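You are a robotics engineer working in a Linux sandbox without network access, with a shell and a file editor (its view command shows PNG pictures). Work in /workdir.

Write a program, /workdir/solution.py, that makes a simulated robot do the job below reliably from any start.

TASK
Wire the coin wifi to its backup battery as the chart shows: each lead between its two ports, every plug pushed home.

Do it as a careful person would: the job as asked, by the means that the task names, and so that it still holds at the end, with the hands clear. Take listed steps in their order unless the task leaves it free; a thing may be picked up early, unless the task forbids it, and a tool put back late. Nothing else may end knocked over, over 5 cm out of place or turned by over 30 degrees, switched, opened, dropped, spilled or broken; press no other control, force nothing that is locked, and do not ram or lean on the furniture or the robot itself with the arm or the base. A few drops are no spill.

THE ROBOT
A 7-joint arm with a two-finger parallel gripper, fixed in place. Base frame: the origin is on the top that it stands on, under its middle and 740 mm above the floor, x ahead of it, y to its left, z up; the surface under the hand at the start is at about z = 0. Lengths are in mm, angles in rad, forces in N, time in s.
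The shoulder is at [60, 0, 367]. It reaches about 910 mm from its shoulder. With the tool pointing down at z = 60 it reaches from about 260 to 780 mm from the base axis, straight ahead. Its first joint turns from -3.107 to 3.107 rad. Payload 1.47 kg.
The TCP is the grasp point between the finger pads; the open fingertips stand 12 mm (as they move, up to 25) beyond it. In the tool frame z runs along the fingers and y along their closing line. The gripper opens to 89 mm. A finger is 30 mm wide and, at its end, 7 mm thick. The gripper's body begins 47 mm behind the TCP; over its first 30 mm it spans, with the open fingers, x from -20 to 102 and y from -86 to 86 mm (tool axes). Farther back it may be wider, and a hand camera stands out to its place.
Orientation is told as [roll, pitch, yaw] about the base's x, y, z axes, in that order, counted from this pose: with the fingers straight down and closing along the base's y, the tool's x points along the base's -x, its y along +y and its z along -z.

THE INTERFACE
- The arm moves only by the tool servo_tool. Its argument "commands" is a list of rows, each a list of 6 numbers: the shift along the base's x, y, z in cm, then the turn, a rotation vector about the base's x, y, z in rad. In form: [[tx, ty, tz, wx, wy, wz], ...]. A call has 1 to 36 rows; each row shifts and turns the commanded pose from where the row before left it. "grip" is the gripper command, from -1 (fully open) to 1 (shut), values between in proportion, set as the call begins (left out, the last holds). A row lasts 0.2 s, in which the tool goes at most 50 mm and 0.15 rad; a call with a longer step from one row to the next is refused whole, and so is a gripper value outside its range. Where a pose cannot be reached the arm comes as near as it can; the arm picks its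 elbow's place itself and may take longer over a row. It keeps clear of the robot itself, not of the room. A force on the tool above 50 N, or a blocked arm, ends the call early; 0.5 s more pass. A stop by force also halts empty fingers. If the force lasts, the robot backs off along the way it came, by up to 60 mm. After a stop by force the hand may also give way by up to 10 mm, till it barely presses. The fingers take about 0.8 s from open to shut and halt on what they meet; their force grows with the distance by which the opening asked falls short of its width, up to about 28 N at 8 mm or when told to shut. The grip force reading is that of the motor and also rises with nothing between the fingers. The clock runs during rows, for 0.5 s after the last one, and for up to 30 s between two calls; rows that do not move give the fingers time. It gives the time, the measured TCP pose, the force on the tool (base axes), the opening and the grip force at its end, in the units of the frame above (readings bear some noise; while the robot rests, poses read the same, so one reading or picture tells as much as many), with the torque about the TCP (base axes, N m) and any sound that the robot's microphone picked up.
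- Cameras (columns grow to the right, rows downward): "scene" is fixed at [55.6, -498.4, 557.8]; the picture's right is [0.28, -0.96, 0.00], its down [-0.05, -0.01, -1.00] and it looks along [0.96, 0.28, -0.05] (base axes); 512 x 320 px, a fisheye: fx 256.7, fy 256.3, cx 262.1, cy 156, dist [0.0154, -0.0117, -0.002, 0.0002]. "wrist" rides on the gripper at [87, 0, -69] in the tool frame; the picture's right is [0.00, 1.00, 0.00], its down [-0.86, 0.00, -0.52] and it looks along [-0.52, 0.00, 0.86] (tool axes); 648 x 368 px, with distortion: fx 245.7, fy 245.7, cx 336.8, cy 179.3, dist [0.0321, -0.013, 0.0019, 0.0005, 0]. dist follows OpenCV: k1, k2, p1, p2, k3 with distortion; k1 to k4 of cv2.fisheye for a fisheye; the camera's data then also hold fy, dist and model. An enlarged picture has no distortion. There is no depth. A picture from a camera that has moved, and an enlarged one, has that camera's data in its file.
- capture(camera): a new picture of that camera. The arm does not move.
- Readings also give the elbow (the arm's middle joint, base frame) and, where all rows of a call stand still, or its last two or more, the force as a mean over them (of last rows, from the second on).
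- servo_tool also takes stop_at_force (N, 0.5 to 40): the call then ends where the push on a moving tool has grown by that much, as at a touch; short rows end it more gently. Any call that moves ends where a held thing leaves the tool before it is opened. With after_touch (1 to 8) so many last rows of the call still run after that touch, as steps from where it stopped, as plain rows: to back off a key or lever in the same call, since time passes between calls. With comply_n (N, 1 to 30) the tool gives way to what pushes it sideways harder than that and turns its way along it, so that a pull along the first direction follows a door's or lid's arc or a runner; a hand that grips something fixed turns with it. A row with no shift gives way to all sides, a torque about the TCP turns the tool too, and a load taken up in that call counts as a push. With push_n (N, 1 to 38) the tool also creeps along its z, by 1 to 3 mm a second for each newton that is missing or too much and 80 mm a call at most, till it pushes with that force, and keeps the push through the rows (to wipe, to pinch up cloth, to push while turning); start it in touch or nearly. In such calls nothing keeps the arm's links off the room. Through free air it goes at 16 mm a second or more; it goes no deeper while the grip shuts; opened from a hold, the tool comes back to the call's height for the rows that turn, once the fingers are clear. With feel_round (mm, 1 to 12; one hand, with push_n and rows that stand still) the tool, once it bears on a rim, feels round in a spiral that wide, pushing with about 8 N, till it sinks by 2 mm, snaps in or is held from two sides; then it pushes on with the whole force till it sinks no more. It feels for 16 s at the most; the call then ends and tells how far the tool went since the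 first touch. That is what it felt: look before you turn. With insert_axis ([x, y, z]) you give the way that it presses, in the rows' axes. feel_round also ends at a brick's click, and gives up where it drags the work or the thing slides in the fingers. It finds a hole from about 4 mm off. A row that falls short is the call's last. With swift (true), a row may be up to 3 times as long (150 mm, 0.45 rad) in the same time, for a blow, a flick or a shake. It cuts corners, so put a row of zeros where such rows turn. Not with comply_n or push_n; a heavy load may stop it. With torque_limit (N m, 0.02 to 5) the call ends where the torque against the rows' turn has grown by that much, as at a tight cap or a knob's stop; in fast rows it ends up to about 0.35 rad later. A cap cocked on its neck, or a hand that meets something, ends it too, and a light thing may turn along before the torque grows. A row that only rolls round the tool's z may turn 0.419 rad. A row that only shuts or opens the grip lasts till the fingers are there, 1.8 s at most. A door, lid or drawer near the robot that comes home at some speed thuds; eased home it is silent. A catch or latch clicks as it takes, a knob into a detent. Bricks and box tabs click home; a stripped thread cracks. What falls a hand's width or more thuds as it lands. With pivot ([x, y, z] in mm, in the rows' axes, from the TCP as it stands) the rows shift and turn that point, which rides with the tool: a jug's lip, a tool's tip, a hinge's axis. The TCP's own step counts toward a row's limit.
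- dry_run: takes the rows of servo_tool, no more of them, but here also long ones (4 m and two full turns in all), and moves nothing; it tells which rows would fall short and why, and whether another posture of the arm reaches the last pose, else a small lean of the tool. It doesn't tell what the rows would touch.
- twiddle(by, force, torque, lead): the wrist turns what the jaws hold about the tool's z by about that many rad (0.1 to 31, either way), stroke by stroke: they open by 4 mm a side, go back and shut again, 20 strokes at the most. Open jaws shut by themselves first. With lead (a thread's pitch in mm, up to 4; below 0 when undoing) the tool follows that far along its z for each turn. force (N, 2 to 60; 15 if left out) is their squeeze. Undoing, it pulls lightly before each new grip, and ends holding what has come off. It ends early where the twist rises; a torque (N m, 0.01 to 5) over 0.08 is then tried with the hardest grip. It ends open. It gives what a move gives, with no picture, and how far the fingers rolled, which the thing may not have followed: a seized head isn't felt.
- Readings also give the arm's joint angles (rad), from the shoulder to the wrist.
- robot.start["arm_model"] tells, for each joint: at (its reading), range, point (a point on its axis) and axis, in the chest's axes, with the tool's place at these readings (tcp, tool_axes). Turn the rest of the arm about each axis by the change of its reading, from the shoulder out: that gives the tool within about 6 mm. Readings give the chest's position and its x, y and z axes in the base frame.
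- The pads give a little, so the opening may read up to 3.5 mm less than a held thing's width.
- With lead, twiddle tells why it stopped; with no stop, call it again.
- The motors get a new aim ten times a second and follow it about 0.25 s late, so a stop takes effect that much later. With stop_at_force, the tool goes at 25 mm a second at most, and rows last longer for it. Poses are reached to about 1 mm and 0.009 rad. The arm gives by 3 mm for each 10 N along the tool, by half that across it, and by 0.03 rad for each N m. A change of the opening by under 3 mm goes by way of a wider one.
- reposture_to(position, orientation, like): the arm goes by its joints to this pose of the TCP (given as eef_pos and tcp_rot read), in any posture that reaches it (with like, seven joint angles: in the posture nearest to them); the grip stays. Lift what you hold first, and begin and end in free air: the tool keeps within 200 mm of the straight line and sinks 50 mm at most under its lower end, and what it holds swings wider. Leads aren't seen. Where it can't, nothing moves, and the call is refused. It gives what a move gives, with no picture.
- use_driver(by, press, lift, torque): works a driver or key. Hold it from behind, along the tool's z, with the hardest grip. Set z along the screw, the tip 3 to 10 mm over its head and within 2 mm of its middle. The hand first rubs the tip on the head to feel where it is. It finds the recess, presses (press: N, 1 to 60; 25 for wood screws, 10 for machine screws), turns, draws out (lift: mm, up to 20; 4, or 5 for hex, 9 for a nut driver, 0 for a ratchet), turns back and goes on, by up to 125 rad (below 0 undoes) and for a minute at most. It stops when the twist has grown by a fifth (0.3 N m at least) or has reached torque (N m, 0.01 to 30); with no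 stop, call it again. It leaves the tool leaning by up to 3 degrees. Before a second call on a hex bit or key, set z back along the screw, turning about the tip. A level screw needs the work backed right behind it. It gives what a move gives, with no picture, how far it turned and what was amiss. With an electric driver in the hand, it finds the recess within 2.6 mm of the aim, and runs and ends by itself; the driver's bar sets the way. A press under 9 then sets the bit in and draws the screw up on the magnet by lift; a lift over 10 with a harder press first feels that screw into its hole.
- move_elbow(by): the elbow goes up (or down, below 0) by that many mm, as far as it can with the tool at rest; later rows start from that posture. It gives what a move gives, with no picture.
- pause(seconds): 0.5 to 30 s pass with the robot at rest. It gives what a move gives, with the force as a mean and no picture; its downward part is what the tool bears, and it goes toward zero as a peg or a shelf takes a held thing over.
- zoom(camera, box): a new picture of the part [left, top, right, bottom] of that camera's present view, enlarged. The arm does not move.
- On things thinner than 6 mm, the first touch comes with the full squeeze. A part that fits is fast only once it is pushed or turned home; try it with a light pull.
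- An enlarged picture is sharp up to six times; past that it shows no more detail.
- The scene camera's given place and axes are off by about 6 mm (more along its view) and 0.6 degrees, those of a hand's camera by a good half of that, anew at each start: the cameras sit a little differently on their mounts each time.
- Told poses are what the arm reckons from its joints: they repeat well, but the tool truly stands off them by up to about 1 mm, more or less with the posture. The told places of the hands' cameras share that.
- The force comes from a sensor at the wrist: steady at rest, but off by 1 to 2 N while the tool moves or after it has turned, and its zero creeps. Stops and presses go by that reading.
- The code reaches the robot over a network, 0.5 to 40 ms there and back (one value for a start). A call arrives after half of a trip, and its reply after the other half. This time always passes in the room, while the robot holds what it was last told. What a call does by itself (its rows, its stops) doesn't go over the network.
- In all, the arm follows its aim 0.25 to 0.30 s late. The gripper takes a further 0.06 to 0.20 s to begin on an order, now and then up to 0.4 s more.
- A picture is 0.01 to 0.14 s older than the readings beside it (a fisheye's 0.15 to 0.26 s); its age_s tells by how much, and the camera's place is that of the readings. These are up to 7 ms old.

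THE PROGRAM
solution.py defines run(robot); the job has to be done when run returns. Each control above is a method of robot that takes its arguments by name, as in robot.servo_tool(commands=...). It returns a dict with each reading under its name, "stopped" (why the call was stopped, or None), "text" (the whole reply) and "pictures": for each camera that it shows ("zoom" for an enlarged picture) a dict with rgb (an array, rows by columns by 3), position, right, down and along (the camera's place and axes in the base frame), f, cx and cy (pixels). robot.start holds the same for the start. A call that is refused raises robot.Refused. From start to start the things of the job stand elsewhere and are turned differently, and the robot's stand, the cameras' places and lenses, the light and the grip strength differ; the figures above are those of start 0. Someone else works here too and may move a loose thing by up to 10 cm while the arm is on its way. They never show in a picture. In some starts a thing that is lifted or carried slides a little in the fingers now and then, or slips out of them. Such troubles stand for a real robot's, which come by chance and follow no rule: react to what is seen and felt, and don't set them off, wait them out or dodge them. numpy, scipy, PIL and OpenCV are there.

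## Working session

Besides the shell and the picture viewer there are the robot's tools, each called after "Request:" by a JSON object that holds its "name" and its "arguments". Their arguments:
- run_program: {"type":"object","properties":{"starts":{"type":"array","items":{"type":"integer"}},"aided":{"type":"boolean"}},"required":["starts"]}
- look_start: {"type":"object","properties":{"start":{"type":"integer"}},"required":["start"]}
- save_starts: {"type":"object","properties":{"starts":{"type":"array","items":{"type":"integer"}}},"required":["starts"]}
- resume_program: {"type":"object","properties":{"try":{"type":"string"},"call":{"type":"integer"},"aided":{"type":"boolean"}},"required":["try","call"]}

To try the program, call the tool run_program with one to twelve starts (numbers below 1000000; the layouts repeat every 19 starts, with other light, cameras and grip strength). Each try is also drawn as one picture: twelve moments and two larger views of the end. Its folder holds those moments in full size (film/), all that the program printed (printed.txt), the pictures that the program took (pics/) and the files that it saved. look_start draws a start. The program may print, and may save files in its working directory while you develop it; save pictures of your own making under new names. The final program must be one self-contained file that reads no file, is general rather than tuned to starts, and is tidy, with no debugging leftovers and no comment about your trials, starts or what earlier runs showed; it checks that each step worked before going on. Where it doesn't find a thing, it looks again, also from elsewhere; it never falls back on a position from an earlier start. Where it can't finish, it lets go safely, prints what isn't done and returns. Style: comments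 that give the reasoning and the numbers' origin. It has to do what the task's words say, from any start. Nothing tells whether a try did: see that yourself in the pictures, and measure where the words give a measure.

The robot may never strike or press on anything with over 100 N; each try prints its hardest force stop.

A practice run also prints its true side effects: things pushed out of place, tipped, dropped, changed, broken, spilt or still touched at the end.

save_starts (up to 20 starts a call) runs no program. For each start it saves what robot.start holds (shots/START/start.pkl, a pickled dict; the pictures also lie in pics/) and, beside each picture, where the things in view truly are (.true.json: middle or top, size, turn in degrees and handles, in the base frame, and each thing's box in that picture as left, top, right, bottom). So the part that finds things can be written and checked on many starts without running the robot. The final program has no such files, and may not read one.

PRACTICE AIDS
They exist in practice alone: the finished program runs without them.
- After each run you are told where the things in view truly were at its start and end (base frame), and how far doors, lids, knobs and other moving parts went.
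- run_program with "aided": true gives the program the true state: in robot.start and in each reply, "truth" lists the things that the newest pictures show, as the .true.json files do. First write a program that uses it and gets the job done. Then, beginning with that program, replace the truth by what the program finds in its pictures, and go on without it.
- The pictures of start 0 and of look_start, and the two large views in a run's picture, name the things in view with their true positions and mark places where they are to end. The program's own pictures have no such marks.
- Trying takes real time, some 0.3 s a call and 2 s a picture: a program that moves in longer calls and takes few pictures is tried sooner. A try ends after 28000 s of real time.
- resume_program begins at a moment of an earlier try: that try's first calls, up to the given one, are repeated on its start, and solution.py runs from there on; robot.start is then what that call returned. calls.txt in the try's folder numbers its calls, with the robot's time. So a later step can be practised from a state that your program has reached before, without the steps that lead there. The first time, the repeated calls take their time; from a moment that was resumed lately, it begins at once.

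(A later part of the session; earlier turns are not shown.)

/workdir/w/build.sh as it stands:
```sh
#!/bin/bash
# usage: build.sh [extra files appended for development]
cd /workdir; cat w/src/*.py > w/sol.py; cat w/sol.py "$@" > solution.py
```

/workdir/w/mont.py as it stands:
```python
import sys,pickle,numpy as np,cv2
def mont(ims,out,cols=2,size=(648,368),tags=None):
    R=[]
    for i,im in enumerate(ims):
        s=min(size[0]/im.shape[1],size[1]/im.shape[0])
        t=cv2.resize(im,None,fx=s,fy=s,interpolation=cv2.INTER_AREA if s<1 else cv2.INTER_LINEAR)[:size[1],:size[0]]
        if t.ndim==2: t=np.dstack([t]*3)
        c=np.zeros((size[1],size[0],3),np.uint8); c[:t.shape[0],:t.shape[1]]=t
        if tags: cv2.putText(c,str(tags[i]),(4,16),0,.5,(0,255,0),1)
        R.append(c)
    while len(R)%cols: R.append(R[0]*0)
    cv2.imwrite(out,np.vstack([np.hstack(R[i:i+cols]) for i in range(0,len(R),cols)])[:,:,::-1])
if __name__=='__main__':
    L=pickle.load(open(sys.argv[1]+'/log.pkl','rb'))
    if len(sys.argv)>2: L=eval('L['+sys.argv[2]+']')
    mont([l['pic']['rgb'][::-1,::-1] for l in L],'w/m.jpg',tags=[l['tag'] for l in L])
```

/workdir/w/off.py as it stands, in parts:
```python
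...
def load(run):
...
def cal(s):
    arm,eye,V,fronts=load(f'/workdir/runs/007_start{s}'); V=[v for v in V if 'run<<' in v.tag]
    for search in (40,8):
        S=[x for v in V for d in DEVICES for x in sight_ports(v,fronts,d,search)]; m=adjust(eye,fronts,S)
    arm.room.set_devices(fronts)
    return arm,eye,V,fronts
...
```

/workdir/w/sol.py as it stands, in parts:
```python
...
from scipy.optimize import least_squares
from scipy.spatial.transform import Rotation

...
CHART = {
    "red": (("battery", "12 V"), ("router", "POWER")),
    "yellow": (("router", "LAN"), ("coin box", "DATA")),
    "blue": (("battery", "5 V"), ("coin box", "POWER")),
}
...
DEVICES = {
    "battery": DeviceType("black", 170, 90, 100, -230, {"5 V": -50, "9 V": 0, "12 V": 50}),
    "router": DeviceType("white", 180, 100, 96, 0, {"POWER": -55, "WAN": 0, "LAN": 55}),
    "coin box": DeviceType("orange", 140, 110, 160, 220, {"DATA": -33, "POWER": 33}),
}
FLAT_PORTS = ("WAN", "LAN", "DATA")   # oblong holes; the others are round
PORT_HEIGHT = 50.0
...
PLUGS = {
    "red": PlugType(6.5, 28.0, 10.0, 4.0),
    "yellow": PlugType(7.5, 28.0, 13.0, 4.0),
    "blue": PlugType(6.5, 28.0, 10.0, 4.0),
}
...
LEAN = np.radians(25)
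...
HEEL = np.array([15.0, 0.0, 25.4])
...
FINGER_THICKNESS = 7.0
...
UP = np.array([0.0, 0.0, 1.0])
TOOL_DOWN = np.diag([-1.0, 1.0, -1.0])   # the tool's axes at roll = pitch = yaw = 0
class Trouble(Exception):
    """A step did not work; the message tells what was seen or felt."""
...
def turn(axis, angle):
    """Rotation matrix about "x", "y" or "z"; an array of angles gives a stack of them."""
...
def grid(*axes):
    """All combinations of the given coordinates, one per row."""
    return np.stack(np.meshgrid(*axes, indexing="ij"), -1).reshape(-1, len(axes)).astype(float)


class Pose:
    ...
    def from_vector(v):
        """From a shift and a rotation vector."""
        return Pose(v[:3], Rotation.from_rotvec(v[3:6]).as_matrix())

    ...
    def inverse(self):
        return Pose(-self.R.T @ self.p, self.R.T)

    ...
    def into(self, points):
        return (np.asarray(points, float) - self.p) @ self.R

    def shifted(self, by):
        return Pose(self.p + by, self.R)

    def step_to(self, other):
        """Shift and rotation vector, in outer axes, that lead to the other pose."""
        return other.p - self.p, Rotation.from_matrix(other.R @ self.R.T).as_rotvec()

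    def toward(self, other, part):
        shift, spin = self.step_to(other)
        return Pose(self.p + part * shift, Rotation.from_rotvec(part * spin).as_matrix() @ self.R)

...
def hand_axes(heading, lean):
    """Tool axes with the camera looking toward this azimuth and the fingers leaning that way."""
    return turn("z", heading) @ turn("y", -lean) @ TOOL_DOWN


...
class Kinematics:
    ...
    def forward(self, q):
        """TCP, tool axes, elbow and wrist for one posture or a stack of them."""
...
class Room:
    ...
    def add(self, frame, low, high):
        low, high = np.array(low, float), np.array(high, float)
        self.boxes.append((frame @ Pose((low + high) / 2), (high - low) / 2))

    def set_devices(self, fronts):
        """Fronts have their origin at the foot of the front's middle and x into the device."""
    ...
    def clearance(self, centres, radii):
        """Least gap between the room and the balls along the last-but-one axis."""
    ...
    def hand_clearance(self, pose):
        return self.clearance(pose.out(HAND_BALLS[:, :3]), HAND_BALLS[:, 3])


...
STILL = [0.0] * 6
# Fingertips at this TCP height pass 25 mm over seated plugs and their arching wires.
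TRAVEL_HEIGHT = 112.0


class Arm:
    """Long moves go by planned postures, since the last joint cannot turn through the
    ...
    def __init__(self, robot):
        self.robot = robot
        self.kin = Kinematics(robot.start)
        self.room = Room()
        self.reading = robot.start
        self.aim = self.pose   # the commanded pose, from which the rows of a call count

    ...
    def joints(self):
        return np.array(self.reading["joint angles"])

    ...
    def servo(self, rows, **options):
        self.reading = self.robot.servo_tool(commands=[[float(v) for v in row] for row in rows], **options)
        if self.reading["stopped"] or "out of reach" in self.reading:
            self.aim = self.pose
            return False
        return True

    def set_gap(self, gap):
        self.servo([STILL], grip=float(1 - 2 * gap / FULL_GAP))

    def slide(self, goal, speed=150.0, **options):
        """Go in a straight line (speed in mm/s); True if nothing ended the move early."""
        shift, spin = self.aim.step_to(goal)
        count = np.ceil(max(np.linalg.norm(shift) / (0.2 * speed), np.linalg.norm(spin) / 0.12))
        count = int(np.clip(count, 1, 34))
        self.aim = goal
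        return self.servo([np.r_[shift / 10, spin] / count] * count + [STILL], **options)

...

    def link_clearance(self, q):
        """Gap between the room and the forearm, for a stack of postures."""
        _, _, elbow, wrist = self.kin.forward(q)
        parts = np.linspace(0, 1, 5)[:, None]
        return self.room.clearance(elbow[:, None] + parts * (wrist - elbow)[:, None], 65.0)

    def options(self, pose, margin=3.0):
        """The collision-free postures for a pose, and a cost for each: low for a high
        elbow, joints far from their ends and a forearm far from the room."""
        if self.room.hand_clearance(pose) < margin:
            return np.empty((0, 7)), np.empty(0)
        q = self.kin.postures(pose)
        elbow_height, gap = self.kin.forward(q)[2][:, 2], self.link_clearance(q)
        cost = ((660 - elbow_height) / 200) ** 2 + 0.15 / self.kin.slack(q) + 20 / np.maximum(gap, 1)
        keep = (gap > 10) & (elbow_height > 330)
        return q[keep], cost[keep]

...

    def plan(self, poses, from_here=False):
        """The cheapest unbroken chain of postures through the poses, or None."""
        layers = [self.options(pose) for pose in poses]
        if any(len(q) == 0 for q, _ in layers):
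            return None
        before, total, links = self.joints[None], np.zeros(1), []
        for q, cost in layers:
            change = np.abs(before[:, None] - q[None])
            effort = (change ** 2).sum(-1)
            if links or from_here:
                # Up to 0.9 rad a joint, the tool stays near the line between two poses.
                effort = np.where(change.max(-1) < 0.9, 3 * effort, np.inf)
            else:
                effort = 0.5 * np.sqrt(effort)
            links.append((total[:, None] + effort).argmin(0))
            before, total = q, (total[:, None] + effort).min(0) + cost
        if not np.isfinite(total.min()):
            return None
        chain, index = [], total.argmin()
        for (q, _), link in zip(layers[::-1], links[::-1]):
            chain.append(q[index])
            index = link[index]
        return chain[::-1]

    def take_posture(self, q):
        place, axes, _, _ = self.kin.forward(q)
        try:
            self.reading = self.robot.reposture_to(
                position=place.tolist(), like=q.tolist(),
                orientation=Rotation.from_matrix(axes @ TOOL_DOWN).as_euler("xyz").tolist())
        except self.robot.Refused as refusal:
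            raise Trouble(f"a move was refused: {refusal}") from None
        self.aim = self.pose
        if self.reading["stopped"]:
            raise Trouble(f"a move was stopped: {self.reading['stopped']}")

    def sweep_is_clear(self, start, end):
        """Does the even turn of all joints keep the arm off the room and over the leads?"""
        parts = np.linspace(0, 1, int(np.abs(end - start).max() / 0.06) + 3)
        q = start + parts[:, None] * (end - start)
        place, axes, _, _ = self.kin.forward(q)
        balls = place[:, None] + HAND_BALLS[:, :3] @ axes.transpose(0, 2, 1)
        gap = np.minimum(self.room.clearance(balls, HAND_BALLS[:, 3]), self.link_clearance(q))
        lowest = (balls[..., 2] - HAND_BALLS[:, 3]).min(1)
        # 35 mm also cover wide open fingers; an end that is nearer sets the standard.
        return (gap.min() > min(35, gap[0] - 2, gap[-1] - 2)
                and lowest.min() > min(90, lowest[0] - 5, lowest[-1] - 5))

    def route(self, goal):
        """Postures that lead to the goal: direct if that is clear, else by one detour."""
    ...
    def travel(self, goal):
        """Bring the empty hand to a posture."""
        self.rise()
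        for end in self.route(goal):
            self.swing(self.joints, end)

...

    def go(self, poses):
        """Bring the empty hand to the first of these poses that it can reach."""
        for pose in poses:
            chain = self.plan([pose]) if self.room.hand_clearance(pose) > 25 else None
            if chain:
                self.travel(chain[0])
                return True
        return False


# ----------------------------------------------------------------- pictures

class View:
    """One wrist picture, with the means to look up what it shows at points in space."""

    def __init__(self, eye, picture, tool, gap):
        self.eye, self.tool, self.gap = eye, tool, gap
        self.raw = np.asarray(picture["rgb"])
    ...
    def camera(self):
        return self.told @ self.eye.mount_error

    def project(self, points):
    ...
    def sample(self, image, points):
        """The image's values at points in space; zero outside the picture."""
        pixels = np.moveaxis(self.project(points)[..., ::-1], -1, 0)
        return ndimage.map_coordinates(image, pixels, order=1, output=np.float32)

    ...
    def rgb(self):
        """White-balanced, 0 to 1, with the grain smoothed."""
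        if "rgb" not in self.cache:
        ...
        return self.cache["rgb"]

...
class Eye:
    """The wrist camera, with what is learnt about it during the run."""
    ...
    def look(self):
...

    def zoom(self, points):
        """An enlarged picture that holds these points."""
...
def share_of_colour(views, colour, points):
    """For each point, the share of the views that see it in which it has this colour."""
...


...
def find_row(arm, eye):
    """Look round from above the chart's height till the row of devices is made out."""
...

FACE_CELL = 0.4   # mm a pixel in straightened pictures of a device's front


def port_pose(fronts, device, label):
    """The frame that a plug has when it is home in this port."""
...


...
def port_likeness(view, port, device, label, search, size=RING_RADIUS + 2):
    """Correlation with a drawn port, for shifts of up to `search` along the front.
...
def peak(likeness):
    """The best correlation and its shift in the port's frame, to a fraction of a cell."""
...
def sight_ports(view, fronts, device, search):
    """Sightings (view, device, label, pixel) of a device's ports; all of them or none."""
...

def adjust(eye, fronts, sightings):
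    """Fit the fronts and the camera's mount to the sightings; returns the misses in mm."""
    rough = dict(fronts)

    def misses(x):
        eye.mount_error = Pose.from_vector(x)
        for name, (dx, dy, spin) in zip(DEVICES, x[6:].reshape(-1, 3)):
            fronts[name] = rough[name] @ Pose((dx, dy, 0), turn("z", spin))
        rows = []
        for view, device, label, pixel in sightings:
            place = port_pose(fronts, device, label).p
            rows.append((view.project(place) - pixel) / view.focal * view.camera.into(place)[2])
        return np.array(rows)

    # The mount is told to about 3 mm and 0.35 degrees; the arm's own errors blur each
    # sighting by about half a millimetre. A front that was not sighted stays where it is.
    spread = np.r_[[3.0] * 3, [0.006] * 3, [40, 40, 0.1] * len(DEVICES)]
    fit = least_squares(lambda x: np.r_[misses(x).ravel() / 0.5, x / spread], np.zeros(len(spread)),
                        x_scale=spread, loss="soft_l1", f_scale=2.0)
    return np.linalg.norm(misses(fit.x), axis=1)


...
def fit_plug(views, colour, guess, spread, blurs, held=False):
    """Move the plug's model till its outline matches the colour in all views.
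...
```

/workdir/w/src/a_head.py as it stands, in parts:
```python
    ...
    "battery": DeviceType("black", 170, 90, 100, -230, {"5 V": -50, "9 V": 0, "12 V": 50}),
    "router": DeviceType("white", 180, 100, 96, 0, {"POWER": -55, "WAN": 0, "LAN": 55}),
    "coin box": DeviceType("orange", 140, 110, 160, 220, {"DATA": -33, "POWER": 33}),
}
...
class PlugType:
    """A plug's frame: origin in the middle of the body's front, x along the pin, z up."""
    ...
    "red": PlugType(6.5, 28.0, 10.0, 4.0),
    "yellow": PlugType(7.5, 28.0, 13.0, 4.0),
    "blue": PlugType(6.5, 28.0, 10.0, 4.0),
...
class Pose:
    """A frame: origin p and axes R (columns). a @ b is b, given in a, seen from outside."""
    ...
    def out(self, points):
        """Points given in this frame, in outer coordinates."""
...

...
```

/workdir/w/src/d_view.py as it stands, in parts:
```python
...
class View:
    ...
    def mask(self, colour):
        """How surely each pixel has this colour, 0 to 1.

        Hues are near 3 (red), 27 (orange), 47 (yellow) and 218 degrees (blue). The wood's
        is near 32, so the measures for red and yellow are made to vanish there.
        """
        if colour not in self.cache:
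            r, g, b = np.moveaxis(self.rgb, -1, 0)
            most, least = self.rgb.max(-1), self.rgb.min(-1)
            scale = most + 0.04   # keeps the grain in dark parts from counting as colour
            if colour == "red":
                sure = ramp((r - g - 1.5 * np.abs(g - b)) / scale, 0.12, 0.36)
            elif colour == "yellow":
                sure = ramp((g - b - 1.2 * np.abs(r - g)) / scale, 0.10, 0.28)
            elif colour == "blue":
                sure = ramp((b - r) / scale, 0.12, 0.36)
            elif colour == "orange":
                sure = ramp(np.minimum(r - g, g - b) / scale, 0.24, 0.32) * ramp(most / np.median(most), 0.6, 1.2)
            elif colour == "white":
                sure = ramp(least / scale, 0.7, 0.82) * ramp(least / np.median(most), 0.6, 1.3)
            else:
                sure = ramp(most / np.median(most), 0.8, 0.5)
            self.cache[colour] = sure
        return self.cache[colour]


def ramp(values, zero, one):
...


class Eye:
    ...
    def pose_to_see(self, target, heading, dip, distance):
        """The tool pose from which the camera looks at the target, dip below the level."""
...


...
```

View /workdir/w/m.jpg

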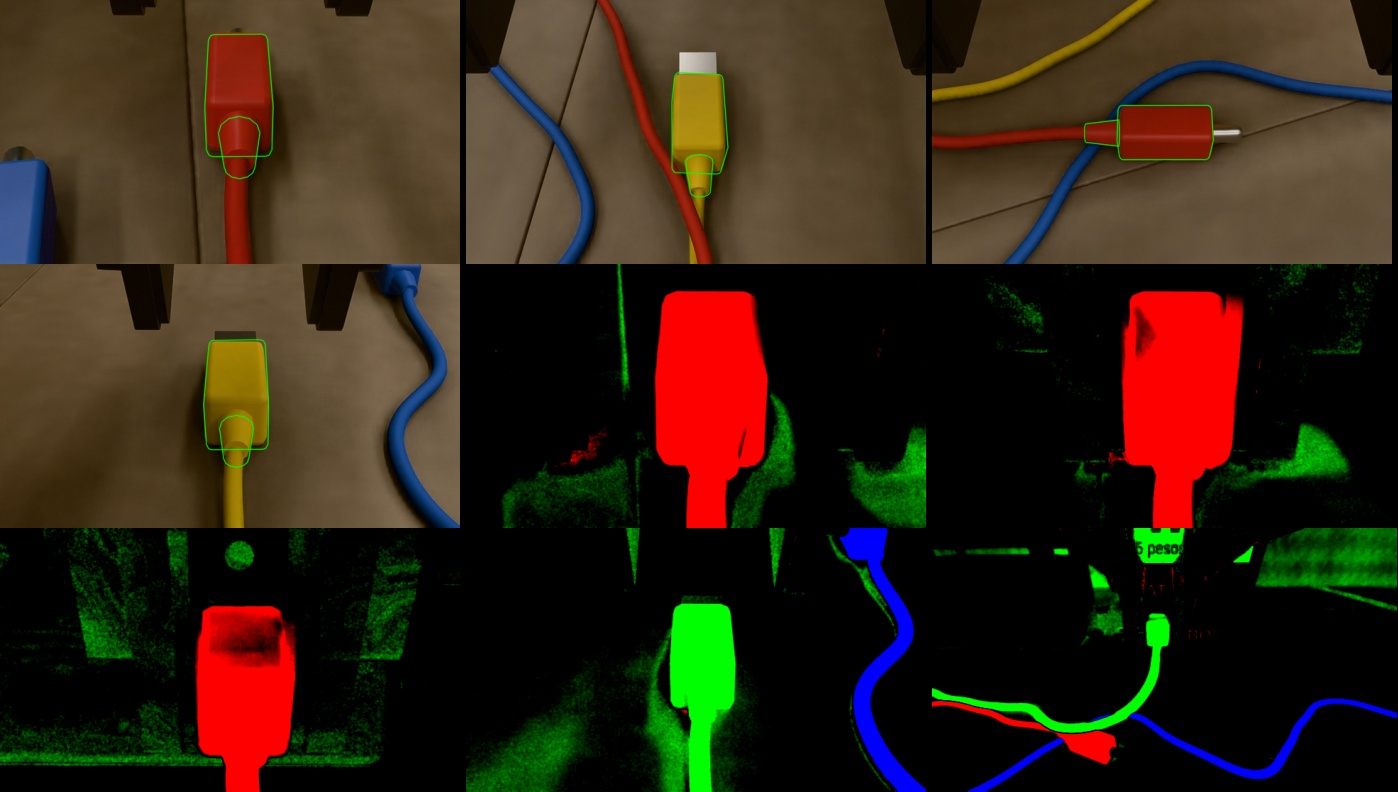

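```bash
cd /workdir; python3 - <<'E'
import re
p='w/src/d_view.py'; s=open(p).read()
s=s.replace("""                sure = ramp((g - b - 1.2 * np.abs(r - g)) / scale, 0.10, 0.28)""","""                # Deep shadows on the wood turn yellowish, so darkness counts more here.
                sure = ramp((g - b - 1.2 * np.abs(r - g)) / (most + 0.25), 0.10, 0.20)""")
open(p,'w').write(s)
p='w/src/a_head.py'; s=open(p).read()
s=s.replace('180, 100, 96, 0','180, 100, 94, 0').replace('140, 110, 160, 220','140, 110, 164, 220').replace('PlugType(7.5, 28.0, 13.0, 4.0)','PlugType(7.5, 28.0, 13.0, 4.3)')
open(p,'w').write(s)
E
w/build.sh; cat > w/t9.py <<'E'
from off import *
arm,eye,V,fronts=load('/workdir/runs/007_start9')
arm.reading=dict(arm.reading); arm.reading['joint angles']=V[-1].e['q']
f=fronts['battery']
for k in (1,.5,0):
    P=eye.pose_to_see(f.out([0,0,50]),f.heading+np.radians(-30*k),np.radians(35),210)
    if arm.room.hand_clearance(P)>25 and arm.plan([P]): break
g=arm.plan([P])[0]; r=arm.route(g); print(k,r)
for q in np.linspace(arm.joints,r[0],8):
    p,R,E,W=arm.kin.forward(q); print(q,p.round(),W.round(),R[:,2],arm.room.hand_clearance(Pose(p,R)).round(),arm.link_clearance(q[None]).round())
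E
python3 w/t9.py; grep -h take_post runs/007_start9/moves.txt | grep -o "joint =.*"; sed -n 8,9p runs/005_start0/printed.txt | cut -c1-400
```

```text
1 [array([-0.1 , -0.27,  1.36,  2.85,  2.53, -0.13,  1.57])]
[ 0.17 -0.43 -0.47  2.75  0.04  0.67  2.  ] [393. -58. 237.] [281. -78. 469.] [ 0.16  0.18 -0.97] 175.0 [79.]
[ 0.13 -0.41 -0.21  2.76  0.39  0.56  1.94] [424.  15. 251.] [289. -21. 469.] [ 0.27  0.27 -0.93] 130.0 [84.]
[ 0.09 -0.39  0.06  2.78  0.75  0.44  1.88] [436.  78. 256.] [286.  35. 461.] [ 0.34  0.33 -0.88] 93.0 [80.]
[ 0.06 -0.36  0.32  2.79  1.11  0.33  1.82] [431. 129. 248.] [272.  88. 448.] [ 0.4   0.36 -0.84] 71.0 [66.]
[ 0.02 -0.34  0.58  2.8   1.46  0.21  1.76] [409. 165. 230.] [248. 134. 430.] [ 0.44  0.35 -0.83] 56.0 [52.]
[-0.02 -0.32  0.84  2.82  1.82  0.1   1.69] [370. 185. 203.] [215. 171. 409.] [ 0.45  0.3  -0.84] 70.0 [46.]
[-0.06 -0.29  1.1   2.83  2.17 -0.02  1.63] [316. 188. 172.] [175. 199. 388.] [ 0.43  0.23 -0.87] 53.0 [47.]
[-0.1  -0.27  1.36  2.85  2.53 -0.13  1.57] [249. 174. 142.] [130. 215. 368.] [ 0.38  0.13 -0.91] 38.0 [42.]
joint =[-1.442,-0.567,0.319,2.183,0.211,1.475,2.149]
joint =[-0.85,-0.777,-0.267,2.119,-0.086,1.705,0.145]
joint =[0.066,-0.75,-0.658,2.157,-0.48,1.599,-1.857]
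joint =[-0.086,-0.667,-0.634,2.136,-0.326,1.562,1.759]
joint =[0.173,-0.435,-0.468,2.749,0.037,0.674,2.005]
joint =[0.173,-0.435,-0.468,2.749,0.037,0.674,2.005]
go [381.3  34.  202.5] t=11.3 eef_pos=[427.0,-29.3,206.2] tcp_rot=[0.011,-0.415,0.051] force=[1.2,-0.3,0.4] wrist_tor=[0.06,0.19,0.02] finger_ga=0.0 grip_forc=22.4 out of re=row 8 (row 8: the arm would meet the robot's body; short by 5.0 mm and 0.052 rad)
go [411.2  63.5 192.5] t=13.9 eef_pos=[411.1,64.1,193.0] tcp_rot=[-0.005,-0.435,0.785] force=[1.9,-0.9,1.0] wrist_tor=[0.1,0.3,0.11] finger_ga=0.0 grip_forc=23.0
```

```bash
cd /workdir; python3 -c "
import pickle,numpy as np
for s in (4,8,10,16,17):
    d=pickle.load(open(f'shots/{s}/start.pkl','rb')); q=d['joint angles']; print(s,q,np.array([-np.sin(q[0]),np.cos(q[0]),0])@d['pictures']['scene']['right'])
"
```

```text
4 [1.567, -0.578, -1.26, 1.932, -0.555, 1.431, -2.691] 0.9639972720450527
8 [1.114, -0.119, 0.124, 2.236, 0.016, 1.023, -1.915] 0.7209770773293257
10 [1.084, -0.531, -0.581, 2.503, -0.314, 1.115, -2.431] 0.9088056598913152
16 [0.745, -0.422, 0.126, 2.452, 0.058, 1.11, -2.307] 0.67855988077762
17 [0.497, 0.065, 0.168, 1.998, -0.012, 1.08, -2.47] -0.2729374963204364
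```

```bash
cd /workdir; cat > w/ed.py <<'E'
def sub(f,a,b,n=1):
    p='/workdir/w/src/'+f if not f.startswith('/') else f
    import glob; p=glob.glob(p+'*')[0]
    s=open(p).read(); assert s.count(a)>=1,(f,a); assert n!=1 or s.count(a)==1,('many',f,a); open(p,'w').write(s.replace(a,b))
def between(f,a,b,new):
    import glob; p=glob.glob('/workdir/w/src/'+f+'*')[0]
    s=open(p).read(); i=s.index(a); j=s.index(b,i+1) if b else len(s); open(p,'w').write(s[:i]+new+s[j:])
E
cd w; python3 - <<'E'
from ed import *
between('c_','    def link_clearance','    def options','''    def link_clearance(self, q):
        """For a stack of postures, the forearm's gap to the room and to the robot's shoulder."""
        _, _, elbow, wrist = self.kin.forward(q)
        forearm = elbow[:, None] + np.linspace(0, 1, 5)[:, None] * (wrist - elbow)[:, None]
        housing = self.kin.shoulder + turn("z", q[:, 0]) @ [0, 90, 0]   # it bulges out to the left
        to_shoulder = np.linalg.norm(forearm - housing[:, None], axis=-1).min(1) - 75
        return np.minimum(self.room.clearance(forearm, 0), to_shoulder) - FOREARM_RADIUS

''')
sub('c_','TRAVEL_HEIGHT = 112.0\n','TRAVEL_HEIGHT = 112.0\nFOREARM_RADIUS = 65.0\n')
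sub('c_','''        keep = (gap > 10) & (elbow_height > 330)
''','''        for bad in self.bad_postures:
            cost += 20 * ramp(np.linalg.norm(q - bad, axis=1), 1.2, 0)
        keep = (gap > 10) & (elbow_height > 330)
''')
sub('c_','''        self.aim = self.pose   # the''','''        self.bad_postures = []   # goals of moves that failed; later plans shun them
        self.aim = self.pose     # the''')
between('c_','    def plan(','    def sweep_is_clear','''    def plan(self, poses, from_here=False):
        """The cheapest unbroken chain of postures through the poses (or None), and its cost."""
        before, total, layers = self.joints[None], np.zeros(1), []
        for pose in poses:
            q, cost = self.options(pose)
            change = np.abs(before[:, None] - q[None])
            effort = (change ** 2).sum(-1)
            if layers or from_here:
                # Up to 0.9 rad a joint, the tool stays near the line between two poses.
                effort = np.where(change.max(-1) < 0.9, 3 * effort, np.inf)
            else:
                effort = 0.5 * np.sqrt(effort)
            ways = total[:, None] + effort
            if not np.isfinite(ways).any():
                return None, np.inf
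            layers.append((q, ways.argmin(0)))
            before, total = q, ways.min(0) + cost
        chain, index = [], total.argmin()
        for q, came_from in layers[::-1]:
            chain.append(q[index])
            index = came_from[index]
        return chain[::-1], total.min()

    def take_posture(self, q):
        place, axes, _, _ = self.kin.forward(q)
        try:
            self.reading = self.robot.reposture_to(
                position=place.tolist(), like=q.tolist(),
                orientation=Rotation.from_matrix(axes @ TOOL_DOWN).as_euler("xyz").tolist())
        except self.robot.Refused as refusal:
            self.bad_postures.append(q)
            raise Trouble(f"a move was refused: {refusal}") from None
        self.aim = Pose(place, axes)
        if self.reading["stopped"] or np.linalg.norm(self.pose.p - place) > 3:
            self.aim = self.pose
            raise Trouble(f"a move ended early: {self.reading['stopped']}")

''')
between('c_','    def go(',None,'''    def go(self, poses):
        """Bring the empty hand to one of these poses, earlier and easier ones preferred."""
        poses = [pose for pose in poses if self.room.hand_clearance(pose) > 20]
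        for _ in range(3):
            plans = [self.plan([pose]) for pose in poses]
            ranked = [(cost + 0.5 * k, k) for k, (chain, cost) in enumerate(plans) if chain]
            if not ranked:
                break
            try:
                self.travel(plans[min(ranked)[1]][0][0])
                return True
            except Trouble as trouble:
                print(f"Trying another way: {trouble}")
        return False


''')
between('f_','def adjust(',None,'''def sight_midline(view):
    """The picture column of the point midway between the fingertips, or None.

    It is taken from the dark fingers' outer edges against the table.
    """
    ys = np.arange(-30, 30, 0.1)
    strip = view.tool.out(grid(MIDLINE[:1], ys, MIDLINE[2] + np.arange(-2, 2.1, 0.25)))
    brightness = view.sample(view.rgb.max(-1), strip).reshape(len(ys), -1).mean(1)
    slope = ndimage.gaussian_filter1d(brightness, 3, order=1) / brightness.max()
    outer, edges = view.gap / 2 + FINGER_THICKNESS, []
    for side in (1, -1):
        outward = side * slope * (np.abs(ys - side * outer) < 5)
        edges.append(ys[outward.argmax()])
    if abs((edges[0] - edges[1]) / 2 - outer) > 1.5:
        return None
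    return view.project(view.tool.out(MIDLINE + [0, np.mean(edges), 0]))[0]


def adjust(eye, fronts, sightings, midline=None):
    """Fit the fronts and the camera's mount to the sightings; returns the misses in mm.

    midline, a view with its column between the fingers, pins the mount sideways, which
    the ports alone leave uncertain by a millimetre or two.
    """
    rough = dict(fronts)

    def miss(view, place, pixel):
        return (view.project(place) - pixel) / view.focal * view.camera.into(place)[2]

    def port_misses(x):
        eye.mount_error = Pose.from_vector(x)
        for name, (dx, dy, spin) in zip(DEVICES, x[6:].reshape(-1, 3)):
            fronts[name] = rough[name] @ Pose((dx, dy, 0), turn("z", spin))
        return np.array([miss(view, port_pose(fronts, device, label).p, pixel)
                         for view, device, label, pixel in sightings])

    # The mount is told to about 3 mm and 0.35 degrees; the arm's own errors blur each
    # sighting by about half a millimetre. A front that was not sighted stays where it is.
    spread = np.r_[[3.0] * 3, [0.006] * 3, [40, 40, 0.1] * len(DEVICES)]

    def residuals(x):
        rows = [port_misses(x).ravel() / 0.5, x / spread]
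        if midline:
            view, column = midline
            rows.append(miss(view, view.tool.out(MIDLINE), column)[:1] / 0.1)
        return np.concatenate(rows)

    fit = least_squares(residuals, np.zeros(len(spread)), x_scale=spread, loss="soft_l1", f_scale=2.0)
    return np.linalg.norm(port_misses(fit.x), axis=1)


def find_ports(arm, eye, fronts):
    """Refine the fronts from close views; from unlike sides these also give the mount."""
    views, sightings = [], []
    for farther in (0, 50, 100):
        # device, degrees aside, degrees of dip, distance
        for device, aside, dip, distance in (("router", 0, 50, 330), ("battery", -30, 35, 210),
                                             ("router", 0, 30, 200), ("coin box", 30, 35, 210)):
            arm.room.set_devices(fronts)
            front = fronts[device]
            if not arm.go([eye.pose_to_see(front.out(PORT_HEIGHT * UP), front.heading + np.radians(angle),
                                           np.radians(dip), distance + farther)
                           for angle in sorted((-30, -15, 0, 15, 30), key=lambda a: abs(a - aside))]):
                continue
            views += [eye.look(), eye.zoom(front.out(grid([0], [-100, 100], [20, 80])))]
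            sightings = [s for view in views for name in DEVICES for s in sight_ports(view, fronts, name, 40)]
            if sightings:
                sightings = [s for s, m in zip(sightings, adjust(eye, fronts, sightings)) if m < 1.5]
        places = [{tuple(s[0].tool.p) for s in sightings if s[1] == name} for name in DEVICES]
        if min(map(len, places)) >= 2:
            break
    else:
        raise Trouble("the ports were not made out")
    router = fronts["router"]
    for aside in (0, -120, 120):
        if arm.go([eye.pose_to_see(router.out((-220, aside - 100, 0)), router.heading + np.radians(angle),
                                   np.radians(65), 300) for angle in (30, 0, 60, -30, -60)]):
            view = eye.zoom(arm.pose.out(MIDLINE + grid([0], [-34, 34], [0])))
            column = sight_midline(view)
            if column is not None:
                adjust(eye, fronts, sightings, (view, column))
                break
    arm.room.set_devices(fronts)


''')
sub('f_',"of a device's front\n","of a device's front\nMIDLINE = np.array([15.0, 0.0, 20.0])   # between the fingertips, on the camera's side (tool frame)\n")
E
cat > src/h_map.py <<'E'
# ------------------------------------------------------------- finding leads

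MAP_CELL = 2.0


@dataclass
class Lead:
    """What a look over the table showed of one lead."""
    wire: np.ndarray   # points on the table that have its colour
    plugs: list        # rough poses of its loose plugs, the surest first


def map_leads(views, row):
    """Find the leads on the table in front of the row (the router's front frame)."""
    xs, ys = np.arange(-520, -6, MAP_CELL), np.arange(-680, 680, MAP_CELL)
    points = row.out(grid(xs, ys, [6])).reshape(len(xs), len(ys), 3)
    leads = {}
    for colour, kind in PLUGS.items():
        share = share_of_colour(views, colour, points)
        # Specks are dropped; a wire's piece between two crossings is still larger.
        pieces, _ = ndimage.label(share > 0.35, np.ones((3, 3)))
        wire = (pieces > 0) & (np.bincount(pieces.ravel())[pieces] >= 12)
        found = []
        for i, j, heading in thick_places(share):
            middle = Pose(points[i, j] * [1, 1, 0] + kind.half * UP, row.R @ turn("z", heading))
            seeing = [view for view in views if view.sample(view.unhidden, middle.out(grid([-25, 25], [0], [0]))).all()]
            if not seeing:
                continue
            # The boot and the wire have the plug's colour; the pin has not.
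            ahead, behind = (share_of_colour(seeing, colour, middle.out(
                grid(side * np.arange(19, 36, 2), np.arange(-8, 9, 2), [0]))).mean() for side in (1, -1))
            guess = middle @ Pose(R=turn("z", np.pi * (ahead > behind))) @ Pose((kind.length / 2, 0, 0))
            pose, agreement = fit_plug(seeing, colour, guess, (8, 8, 2, 0.05, 0.05, 0.3), (2.5, 1.2))
            found.append((agreement - min(ahead, behind), pose))
        found.sort(key=lambda entry: -entry[0])
        leads[colour] = Lead(points[wire], [pose for score, pose in found if score > 0.55])
    return leads


def thick_places(share):
    """Cells and headings (modulo half a turn) where a plug's body fits into a colour map."""
    steps = np.arange(-8, 9) * MAP_CELL
    around = grid(steps, steps, [0]).reshape(len(steps), len(steps), 3)
    headings, fills = np.radians(np.arange(0, 180, 10)), []
    for heading in headings:
        along, across, _ = np.moveaxis(np.abs(around @ turn("z", heading)), -1, 0)
        body = ramp(along, 15, 13) * ramp(across, 8, 6)
        fills.append(cv2.filter2D(share, -1, body / body.sum(), borderType=cv2.BORDER_CONSTANT))
    best, which, places = np.max(fills, axis=0), np.argmax(fills, axis=0), []
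    while best.max() > 0.55 and len(places) < 5:   # a bare wire fills less than half
        i, j = np.unravel_index(best.argmax(), best.shape)
        places.append((i, j, headings[which[i, j]]))
        cv2.circle(best, (int(j), int(i)), round(30 / MAP_CELL), 0, -1)
    return places


def trace_wire(wire, start):
    """The wire's course in steps of 5 mm, from its point nearest to start to its far end."""
    _, kept = np.unique(np.round(wire[:, :2] / 4), axis=0, return_index=True)
    points = wire[kept]
    spans = cdist(points, points)
    # Hops bridge what other leads hide; their extra cost keeps the way on the wire.
    costs = np.where(spans < 45, spans + 3 * np.maximum(spans - 7, 0), 0)
    first = np.linalg.norm(points[:, :2] - start[:2], axis=1).argmin()
    far, came_from = dijkstra(costs, indices=first, return_predecessors=True)
    way = [np.where(np.isfinite(far), far, 0).argmax()]
    while came_from[way[-1]] >= 0:
        way.append(came_from[way[-1]])
    near = cdist(points[way[::-1]], wire) < 8   # the mean of these is the wire's middle
    course = near @ wire / near.sum(1, keepdims=True)
    run = np.r_[0, np.linalg.norm(np.diff(course, axis=0), axis=1).cumsum()]
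    return np.column_stack([np.interp(np.arange(0, run[-1] + 1, 5), run, column) for column in course.T])


E
python3 - <<'E'
from ed import *
sub('a_','from scipy.spatial.transform','from scipy.sparse.csgraph import dijkstra\nfrom scipy.spatial.distance import cdist\nfrom scipy.spatial.transform')
E
cat > src/i_job.py <<'E'
# ------------------------------------------------------------- handling plugs

OPEN_GAP = 26.0       # 5 mm or more on each side of a plug, yet narrow among the wires
CARRY_HEIGHT = 80.0   # of a carried plug; seated plugs and their wires reach up to 58
STAND_OFF = 50.0      # from here the camera sees the port over the held plug


class Blocked(Trouble):
    """The plug cannot be taken as it lies."""

    def __init__(self, why, plug, remedy):
        super().__init__(why)
        self.plug, self.remedy = plug, remedy


def grip_pose(plug, colour, floor=1.0, roll=0.0, lean=LEAN, behind=30.0):
    """The tool pose that takes a plug by its sides, the heel this far behind its front.

    At 30 mm the fingers end 3 mm short of the plug's front and so do not keep it from
    going home. They stay `floor` above the table, or level with the plug's underside.
    """
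    axes = plug.R @ turn("x", roll) @ hand_axes(0, lean)
    pose = Pose(plug.out((-behind, 0, 0)) - axes @ HEEL, axes)
    down = -plug.R @ turn("x", roll) @ UP
    outer = OPEN_GAP / 2 + FINGER_THICKNESS
    lowest = pose.out(HEEL * grid([1, -1], [1], [1]).repeat(2, 0) + grid([0, 0], [-outer, outer], [0]))[:, 2].min()
    return pose.shifted(down * min(PLUGS[colour].half - 1, (lowest - floor) / -down[2]))


def lying_flat(plug, height):
    return Pose(plug.p * [1, 1, 0] + height * UP, turn("z", plug.heading))


class Job:
    def __init__(self, robot):
        self.arm = Arm(robot)
        self.eye = Eye(self.arm)
        self.fronts = {}
        self.seated = set()   # ports whose plug is home
        self.held = None      # the held plug's pose in the tool frame

    @property
    def row(self):
        return self.fronts["router"]

    def survey(self):
        self.fronts = find_row(self.arm, self.eye)
        self.arm.set_gap(OPEN_GAP)
        find_ports(self.arm, self.eye, self.fronts)

    def look_over_table(self):
        views = []
        for aside in (200, -250):
            target = self.row.out((-110, aside, 0))
            if self.arm.go([self.eye.pose_to_see(target, self.row.heading + np.radians(angle), np.radians(dip), 400)
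                            for angle in (0, 25, -25, 50, -50, 90, -90) for dip in (68, 80)]):
                views.append(self.eye.look())
        return map_leads(views, self.row)

    def carry_path(self, start, held, port, bulge):
        """Tool poses that bring a held plug from start to before the port, turning evenly."""
        end = (port @ Pose((-STAND_OFF - 10, 0, CARRY_HEIGHT - PORT_HEIGHT)))
        shift, spin = start.step_to(end)
        count = int(np.ceil(max(np.linalg.norm(shift) / 80, np.linalg.norm(spin) / 0.42, 1 + bulge / 40)))
        return [start.toward(end, part).shifted(-port.ahead * bulge * np.sin(np.pi * part)) @ held.inverse()
                for part in np.arange(1, count + 1) / count]

    def plan_carry(self, lead_in, start, held, port, from_here=False):
        """Postures through the lead-in poses and on to the port, bowing out where need be."""
        for bulge in (0, 50, 100):
            chain, _ = self.arm.plan(lead_in + self.carry_path(start, held, port, bulge), from_here)
            if chain:
                return chain
        return None

    def zoom_on(self, plug, margin):
        return self.eye.zoom(plug.out(grid([-40 - margin, 13 + margin], [-8 - margin, 8 + margin], [-8, 8])))

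    def take(self, colour, rough, port):
        arm, kind = self.arm, PLUGS[colour]
        rough = lying_flat(rough, kind.half)
        grip = grip_pose(rough, colour)
        lifted = lying_flat(rough, CARRY_HEIGHT)
        held = grip.inverse() @ rough
        chain = None
        for dip in (65, 55, 45, 35):
            above = self.eye.pose_to_see(rough.out((-14, 0, 0)), rough.heading, np.radians(dip), 170 / np.sin(np.radians(dip)))
            chain = self.plan_carry([above, above.toward(grip.shifted(30 * UP), 0.5), grip.shifted(30 * UP), grip, lifted @ held.inverse()], lifted, held, port)
            if chain:
                break
        if not chain:
            raise Blocked("the hand cannot get at the plug", rough, "shift")
        arm.travel(chain[0])
        top = self.zoom_on(rough, 22)
        plug, agreement = fit_plug([top], colour, rough, (10, 10, 1, 0.05, 0.05, 0.3), (4, 1.5, 0.5))
        print("top", agreement, rough.into(plug.p))
        if agreement < 0.6:
            raise Trouble("the plug is not where it was seen")
        arm.take_posture(chain[2])
        low = self.zoom_on(plug, 14)
        plug, agreement = fit_plug([top, low], colour, plug, (4, 4, 3, 0.12, 0.12, 0.15), (1.5, 0.4))
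        print("both", agreement, plug.p, np.degrees(Rotation.from_matrix(plug.R).as_euler("xyz")))
        if agreement < 0.7:
            raise Trouble("two looks at the plug disagree")
        if plug.out((-14, 0, 0))[2] < kind.half + 1.5 and plug.R[2, 2] > np.cos(0.15):
            plug = lying_flat(plug, kind.half)
        grip = grip_pose(plug, colour)
        arm.slide(grip.shifted(18 * UP))
        arm.slide(grip, speed=25, stop_at_force=6)
        arm.set_gap(0)
        if abs(arm.gap - 2 * kind.half) > 1.5:
            raise Trouble(f"the fingers closed to {arm.gap} mm")
        self.held = arm.pose.inverse() @ plug
        self.measure_held(colour)
        arm.slide(arm.aim.shifted(UP * (CARRY_HEIGHT - plug.p[2])), speed=100)

    def measure_held(self, colour, port=None):
        tool = self.arm.pose
        pitch = np.arctan2(self.held.ahead[2], -self.held.ahead[0])
        guess = tool @ Pose(self.held.p * [1, 0, 1], hand_axes(0, -pitch).T)
        points = guess.out(grid([-40, 0], [-14, 14], [-12, 12]))
        if port:
            points = np.vstack([points, port.out(grid([0], [0], [-12, 12]))])
        view = self.eye.zoom(points)
        plug, agreement = fit_plug([view], colour, guess, (1.5, 0.2, 3, 0.03, 0.1, 0.01), (2, 0.8, 0.25), held=True)
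        print("held", agreement, guess.into(plug.p), np.degrees(Pose().step_to(guess.inverse() @ plug)[1]))
        if agreement < 0.5:
            raise Trouble("the plug does not show between the fingers")
        self.held = tool.inverse() @ plug
        return view

    def insert(self, colour, key):
        arm, kind, port = self.arm, PLUGS[colour], port_pose(self.fronts, *key)

        def at(out):
            return port @ Pose((-out, 0, 0)) @ self.held.inverse()

        def standing_out():
            return -port.into(arm.pose.out(self.held.p))[0]

        chain = self.plan_carry([], arm.pose @ self.held, self.held, port, from_here=True)
        if not chain:
            raise Trouble("no way from here to the port")
        for q in chain:
            arm.take_posture(q)
        arm.slide(at(STAND_OFF))
        view = self.measure_held(colour, port)
        score, shift = peak(port_likeness(view, port, *key, search=4, size=8 if key[1] in FLAT_PORTS else 6))
        print("port", score, shift)
        if score > 0.7:
            port = port @ Pose(shift)
        arm.slide(at(kind.pin + 4))
        arm.slide(at(0), speed=6, stop_at_force=4)
        print("touch", port.into(arm.pose.out(self.held.p)), arm.reading.get("heard"))
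        if standing_out() > kind.pin - 2:
            arm.servo([STILL] * 3, push_n=8, feel_round=4, insert_axis=port.ahead.tolist())
            print("felt", port.into(arm.pose.out(self.held.p)), arm.reading.get("heard"))
        arm.slide(arm.aim.shifted(port.ahead * (standing_out() + 14)), speed=6, stop_at_force=20)
        print("push", port.into(arm.pose.out(self.held.p)), arm.reading.get("heard"))
        arm.set_gap(OPEN_GAP)
        self.held = None
        arm.slide(arm.aim @ Pose((0, 0, -45)))
        self.zoom_on(port, 10)
        self.seated.add(key)


def run(robot):
    job = Job(robot)
    job.survey()
    for colour, keys in CHART.items():
        for key in keys:
            plugs = job.look_over_table()[colour].plugs[:2]
            print("==", colour, key, len(plugs))
            try:
                if plugs:
                    job.take(colour, sorted(plugs, key=lambda p: -job.row.into(p.p)[1])[0 if key == keys[0] else -1], port_pose(job.fronts, *key))
                    job.insert(colour, key)
            except Trouble as trouble:
                print("TROUBLE", trouble)
                job.arm.set_gap(OPEN_GAP)
E
cat >> dbg.py <<'E'
import builtins as _b
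def print(*a,file=None):
    a=[round(float(x),2) if isinstance(x,(float,np.floating)) else x for x in a]
    if file: return _b.print(*a,file=file)
    for n in ('moves.txt','say.txt'):
        with open(n,'a') as o: _b.print(*a,file=o)
E
cd ..; w/build.sh w/dbg.py; cat > w/t10.py <<'E'
from off import *
for s in (0,7,13,15):
    arm,eye,V,fronts=cal(s); t=time.time(); L=map_leads([V[0]],fronts['router']); print(s,time.time()-t)
    for c,l in L.items(): print('  ',c,len(l.wire),[(p.out([-14,0,0]).round(),round(np.degrees(p.heading))) for p in l.plugs], len(trace_wire(l.wire,np.zeros(3)))*5)
E
python3 w/t10.py
```

```text
0 1.0599982738494873
   red 349 [(array([ 498., -136.,    7.]), -65)] 100
   yellow 1056 [(array([397.,  22.,   9.]), 144), (array([ 695., -221.,    8.]), -45), (array([ 689., -217.,   10.]), 132)] 430
   blue 665 [] 535
7 1.8056282997131348
   red 897 [(array([ 166., -251.,    7.]), 87), (array([ 142., -654.,    7.]), -95)] 445
   yellow 1294 [(array([ 192., -402.,    9.]), 63), (array([ 144., -764.,    8.]), -104), (array([ 143., -759.,   10.]), 80)] 430
   blue 731 [] 525
13 1.4560470581054688
   red 472 [(array([ 515., -233.,    7.]), -51)] 340
   yellow 1017 [(array([ 337., -140.,    9.]), 140), (array([ 629., -385.,    7.]), -43), (array([ 626., -382.,    9.]), 134)] 425
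   blue 875 [(array([ 717., -395.,    6.]), -38)] 580
15 0.9824702739715576
   red 188 [(array([ 522., -130.,    6.]), -43)] 90
   yellow 1027 [(array([453., -52.,   8.]), 136), (array([ 678., -360.,    8.]), -56), (array([ 673., -355.,   10.]), 122)] 425
   blue 651 [(array([389., 109.,   7.]), 124)] 175
```

```bash
cd /workdir; ls; ls w w/src runs; cat w/build.sh w/dbg.py w/ed.py; wc -l w/src/*.py
```

```text
pics
runs
shots
solution.py
start0
w
runs:
002_start1
003_start0
004_start0
005_start0
006_start0
007_start0
007_start1
007_start10
007_start13
007_start14
007_start15
007_start7
007_start9

w:
base.py
build.sh
dbg.py
ed.py
kin.py
m.jpg
mont.py
off.py
sheet.py
sheet0.jpg
sheet1.jpg
sheet2.jpg
sheet3.jpg
sheet4.jpg
show.py
sol.py
src
t1.py
t10.py
t2.py
t3.py
t4.py
t5.py
t6.py
t7.py
t8.py
t9.py
x1.py
x2.py

w/src:
a_head.py
b_kin.py
c_arm.py
d_view.py
e_dev.py
f_port.py
g_plug.py
h_map.py
i_job.py
#!/bin/bash
# usage: build.sh [extra files appended for development]
cd /workdir; cat w/src/*.py > w/sol.py; cat w/sol.py "$@" > solution.py

# ---- development hooks (not part of the final program)
import pickle as _pk, sys as _sys, time as _time
_LOG=[]
_vi=View.__init__
def _init(s,eye,picture,tool,gap):
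    _vi(s,eye,picture,tool,gap)
    f=_sys._getframe(2); tag=f.f_code.co_name+'<'+f.f_back.f_code.co_name
    s.index=len(_LOG); _LOG.append(0)
    e=dict(tag=f'{s.index} {tag}',pic=picture,tool=(tool.p,tool.R),gap=gap,truth=eye.arm.reading.get('truth'),t=eye.arm.reading['t'],
        err=(eye.mount_error.p,eye.mount_error.R),gains=eye.gains,boxes=[(b.p,b.R,h) for b,h in eye.arm.room.boxes],q=eye.arm.joints)
    with open('views.pkl','ab') as o: _pk.dump(e,o)
    with open('moves.txt','a') as o: print('VIEW',e['tag'],file=o)
View.__init__=_init
def _brief(r):
    return ' '.join(f'{k[:6]}={v}'.replace(', ',',')[:90] for k,v in r.items() if v is not None and k not in('pictures','text','truth','chest axes','chest position','arm_model','elbow') and not k.startswith(('joints','stopped i')))
def _wrap(name):
    f=getattr(Arm,name)
    def g(s,*a,**k):
        try: return f(s,*a,**k)
        finally:
            fr=_sys._getframe(1)
            with open('moves.txt','a') as o: print(name,fr.f_code.co_name+'<'+fr.f_back.f_code.co_name,k if 'insert_axis' not in k else 'feel',_brief(s.reading),file=o)
    setattr(Arm,name,g)
_wrap('servo'); _wrap('take_posture')
np.set_printoptions(suppress=True,precision=2,linewidth=170)
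import builtins as _b
def print(*a,file=None):
    a=[round(float(x),2) if isinstance(x,(float,np.floating)) else x for x in a]
    if file: return _b.print(*a,file=file)
    for n in ('moves.txt','say.txt'):
        with open(n,'a') as o: _b.print(*a,file=o)
def sub(f,a,b,n=1):
    p='/workdir/w/src/'+f if not f.startswith('/') else f
    import glob; p=glob.glob(p+'*')[0]
    s=open(p).read(); assert s.count(a)>=1,(f,a); assert n!=1 or s.count(a)==1,('many',f,a); open(p,'w').write(s.replace(a,b))
def between(f,a,b,new):
    import glob; p=glob.glob('/workdir/w/src/'+f+'*')[0]
    s=open(p).read(); i=s.index(a); j=s.index(b,i+1) if b else len(s); open(p,'w').write(s[:i]+new+s[j:])
  177 w/src/a_head.py
  120 w/src/b_kin.py
  176 w/src/c_arm.py
  147 w/src/d_view.py
   50 w/src/e_dev.py
  147 w/src/f_port.py
   84 w/src/g_plug.py
   74 w/src/h_map.py
  180 w/src/i_job.py
 1155 total
```

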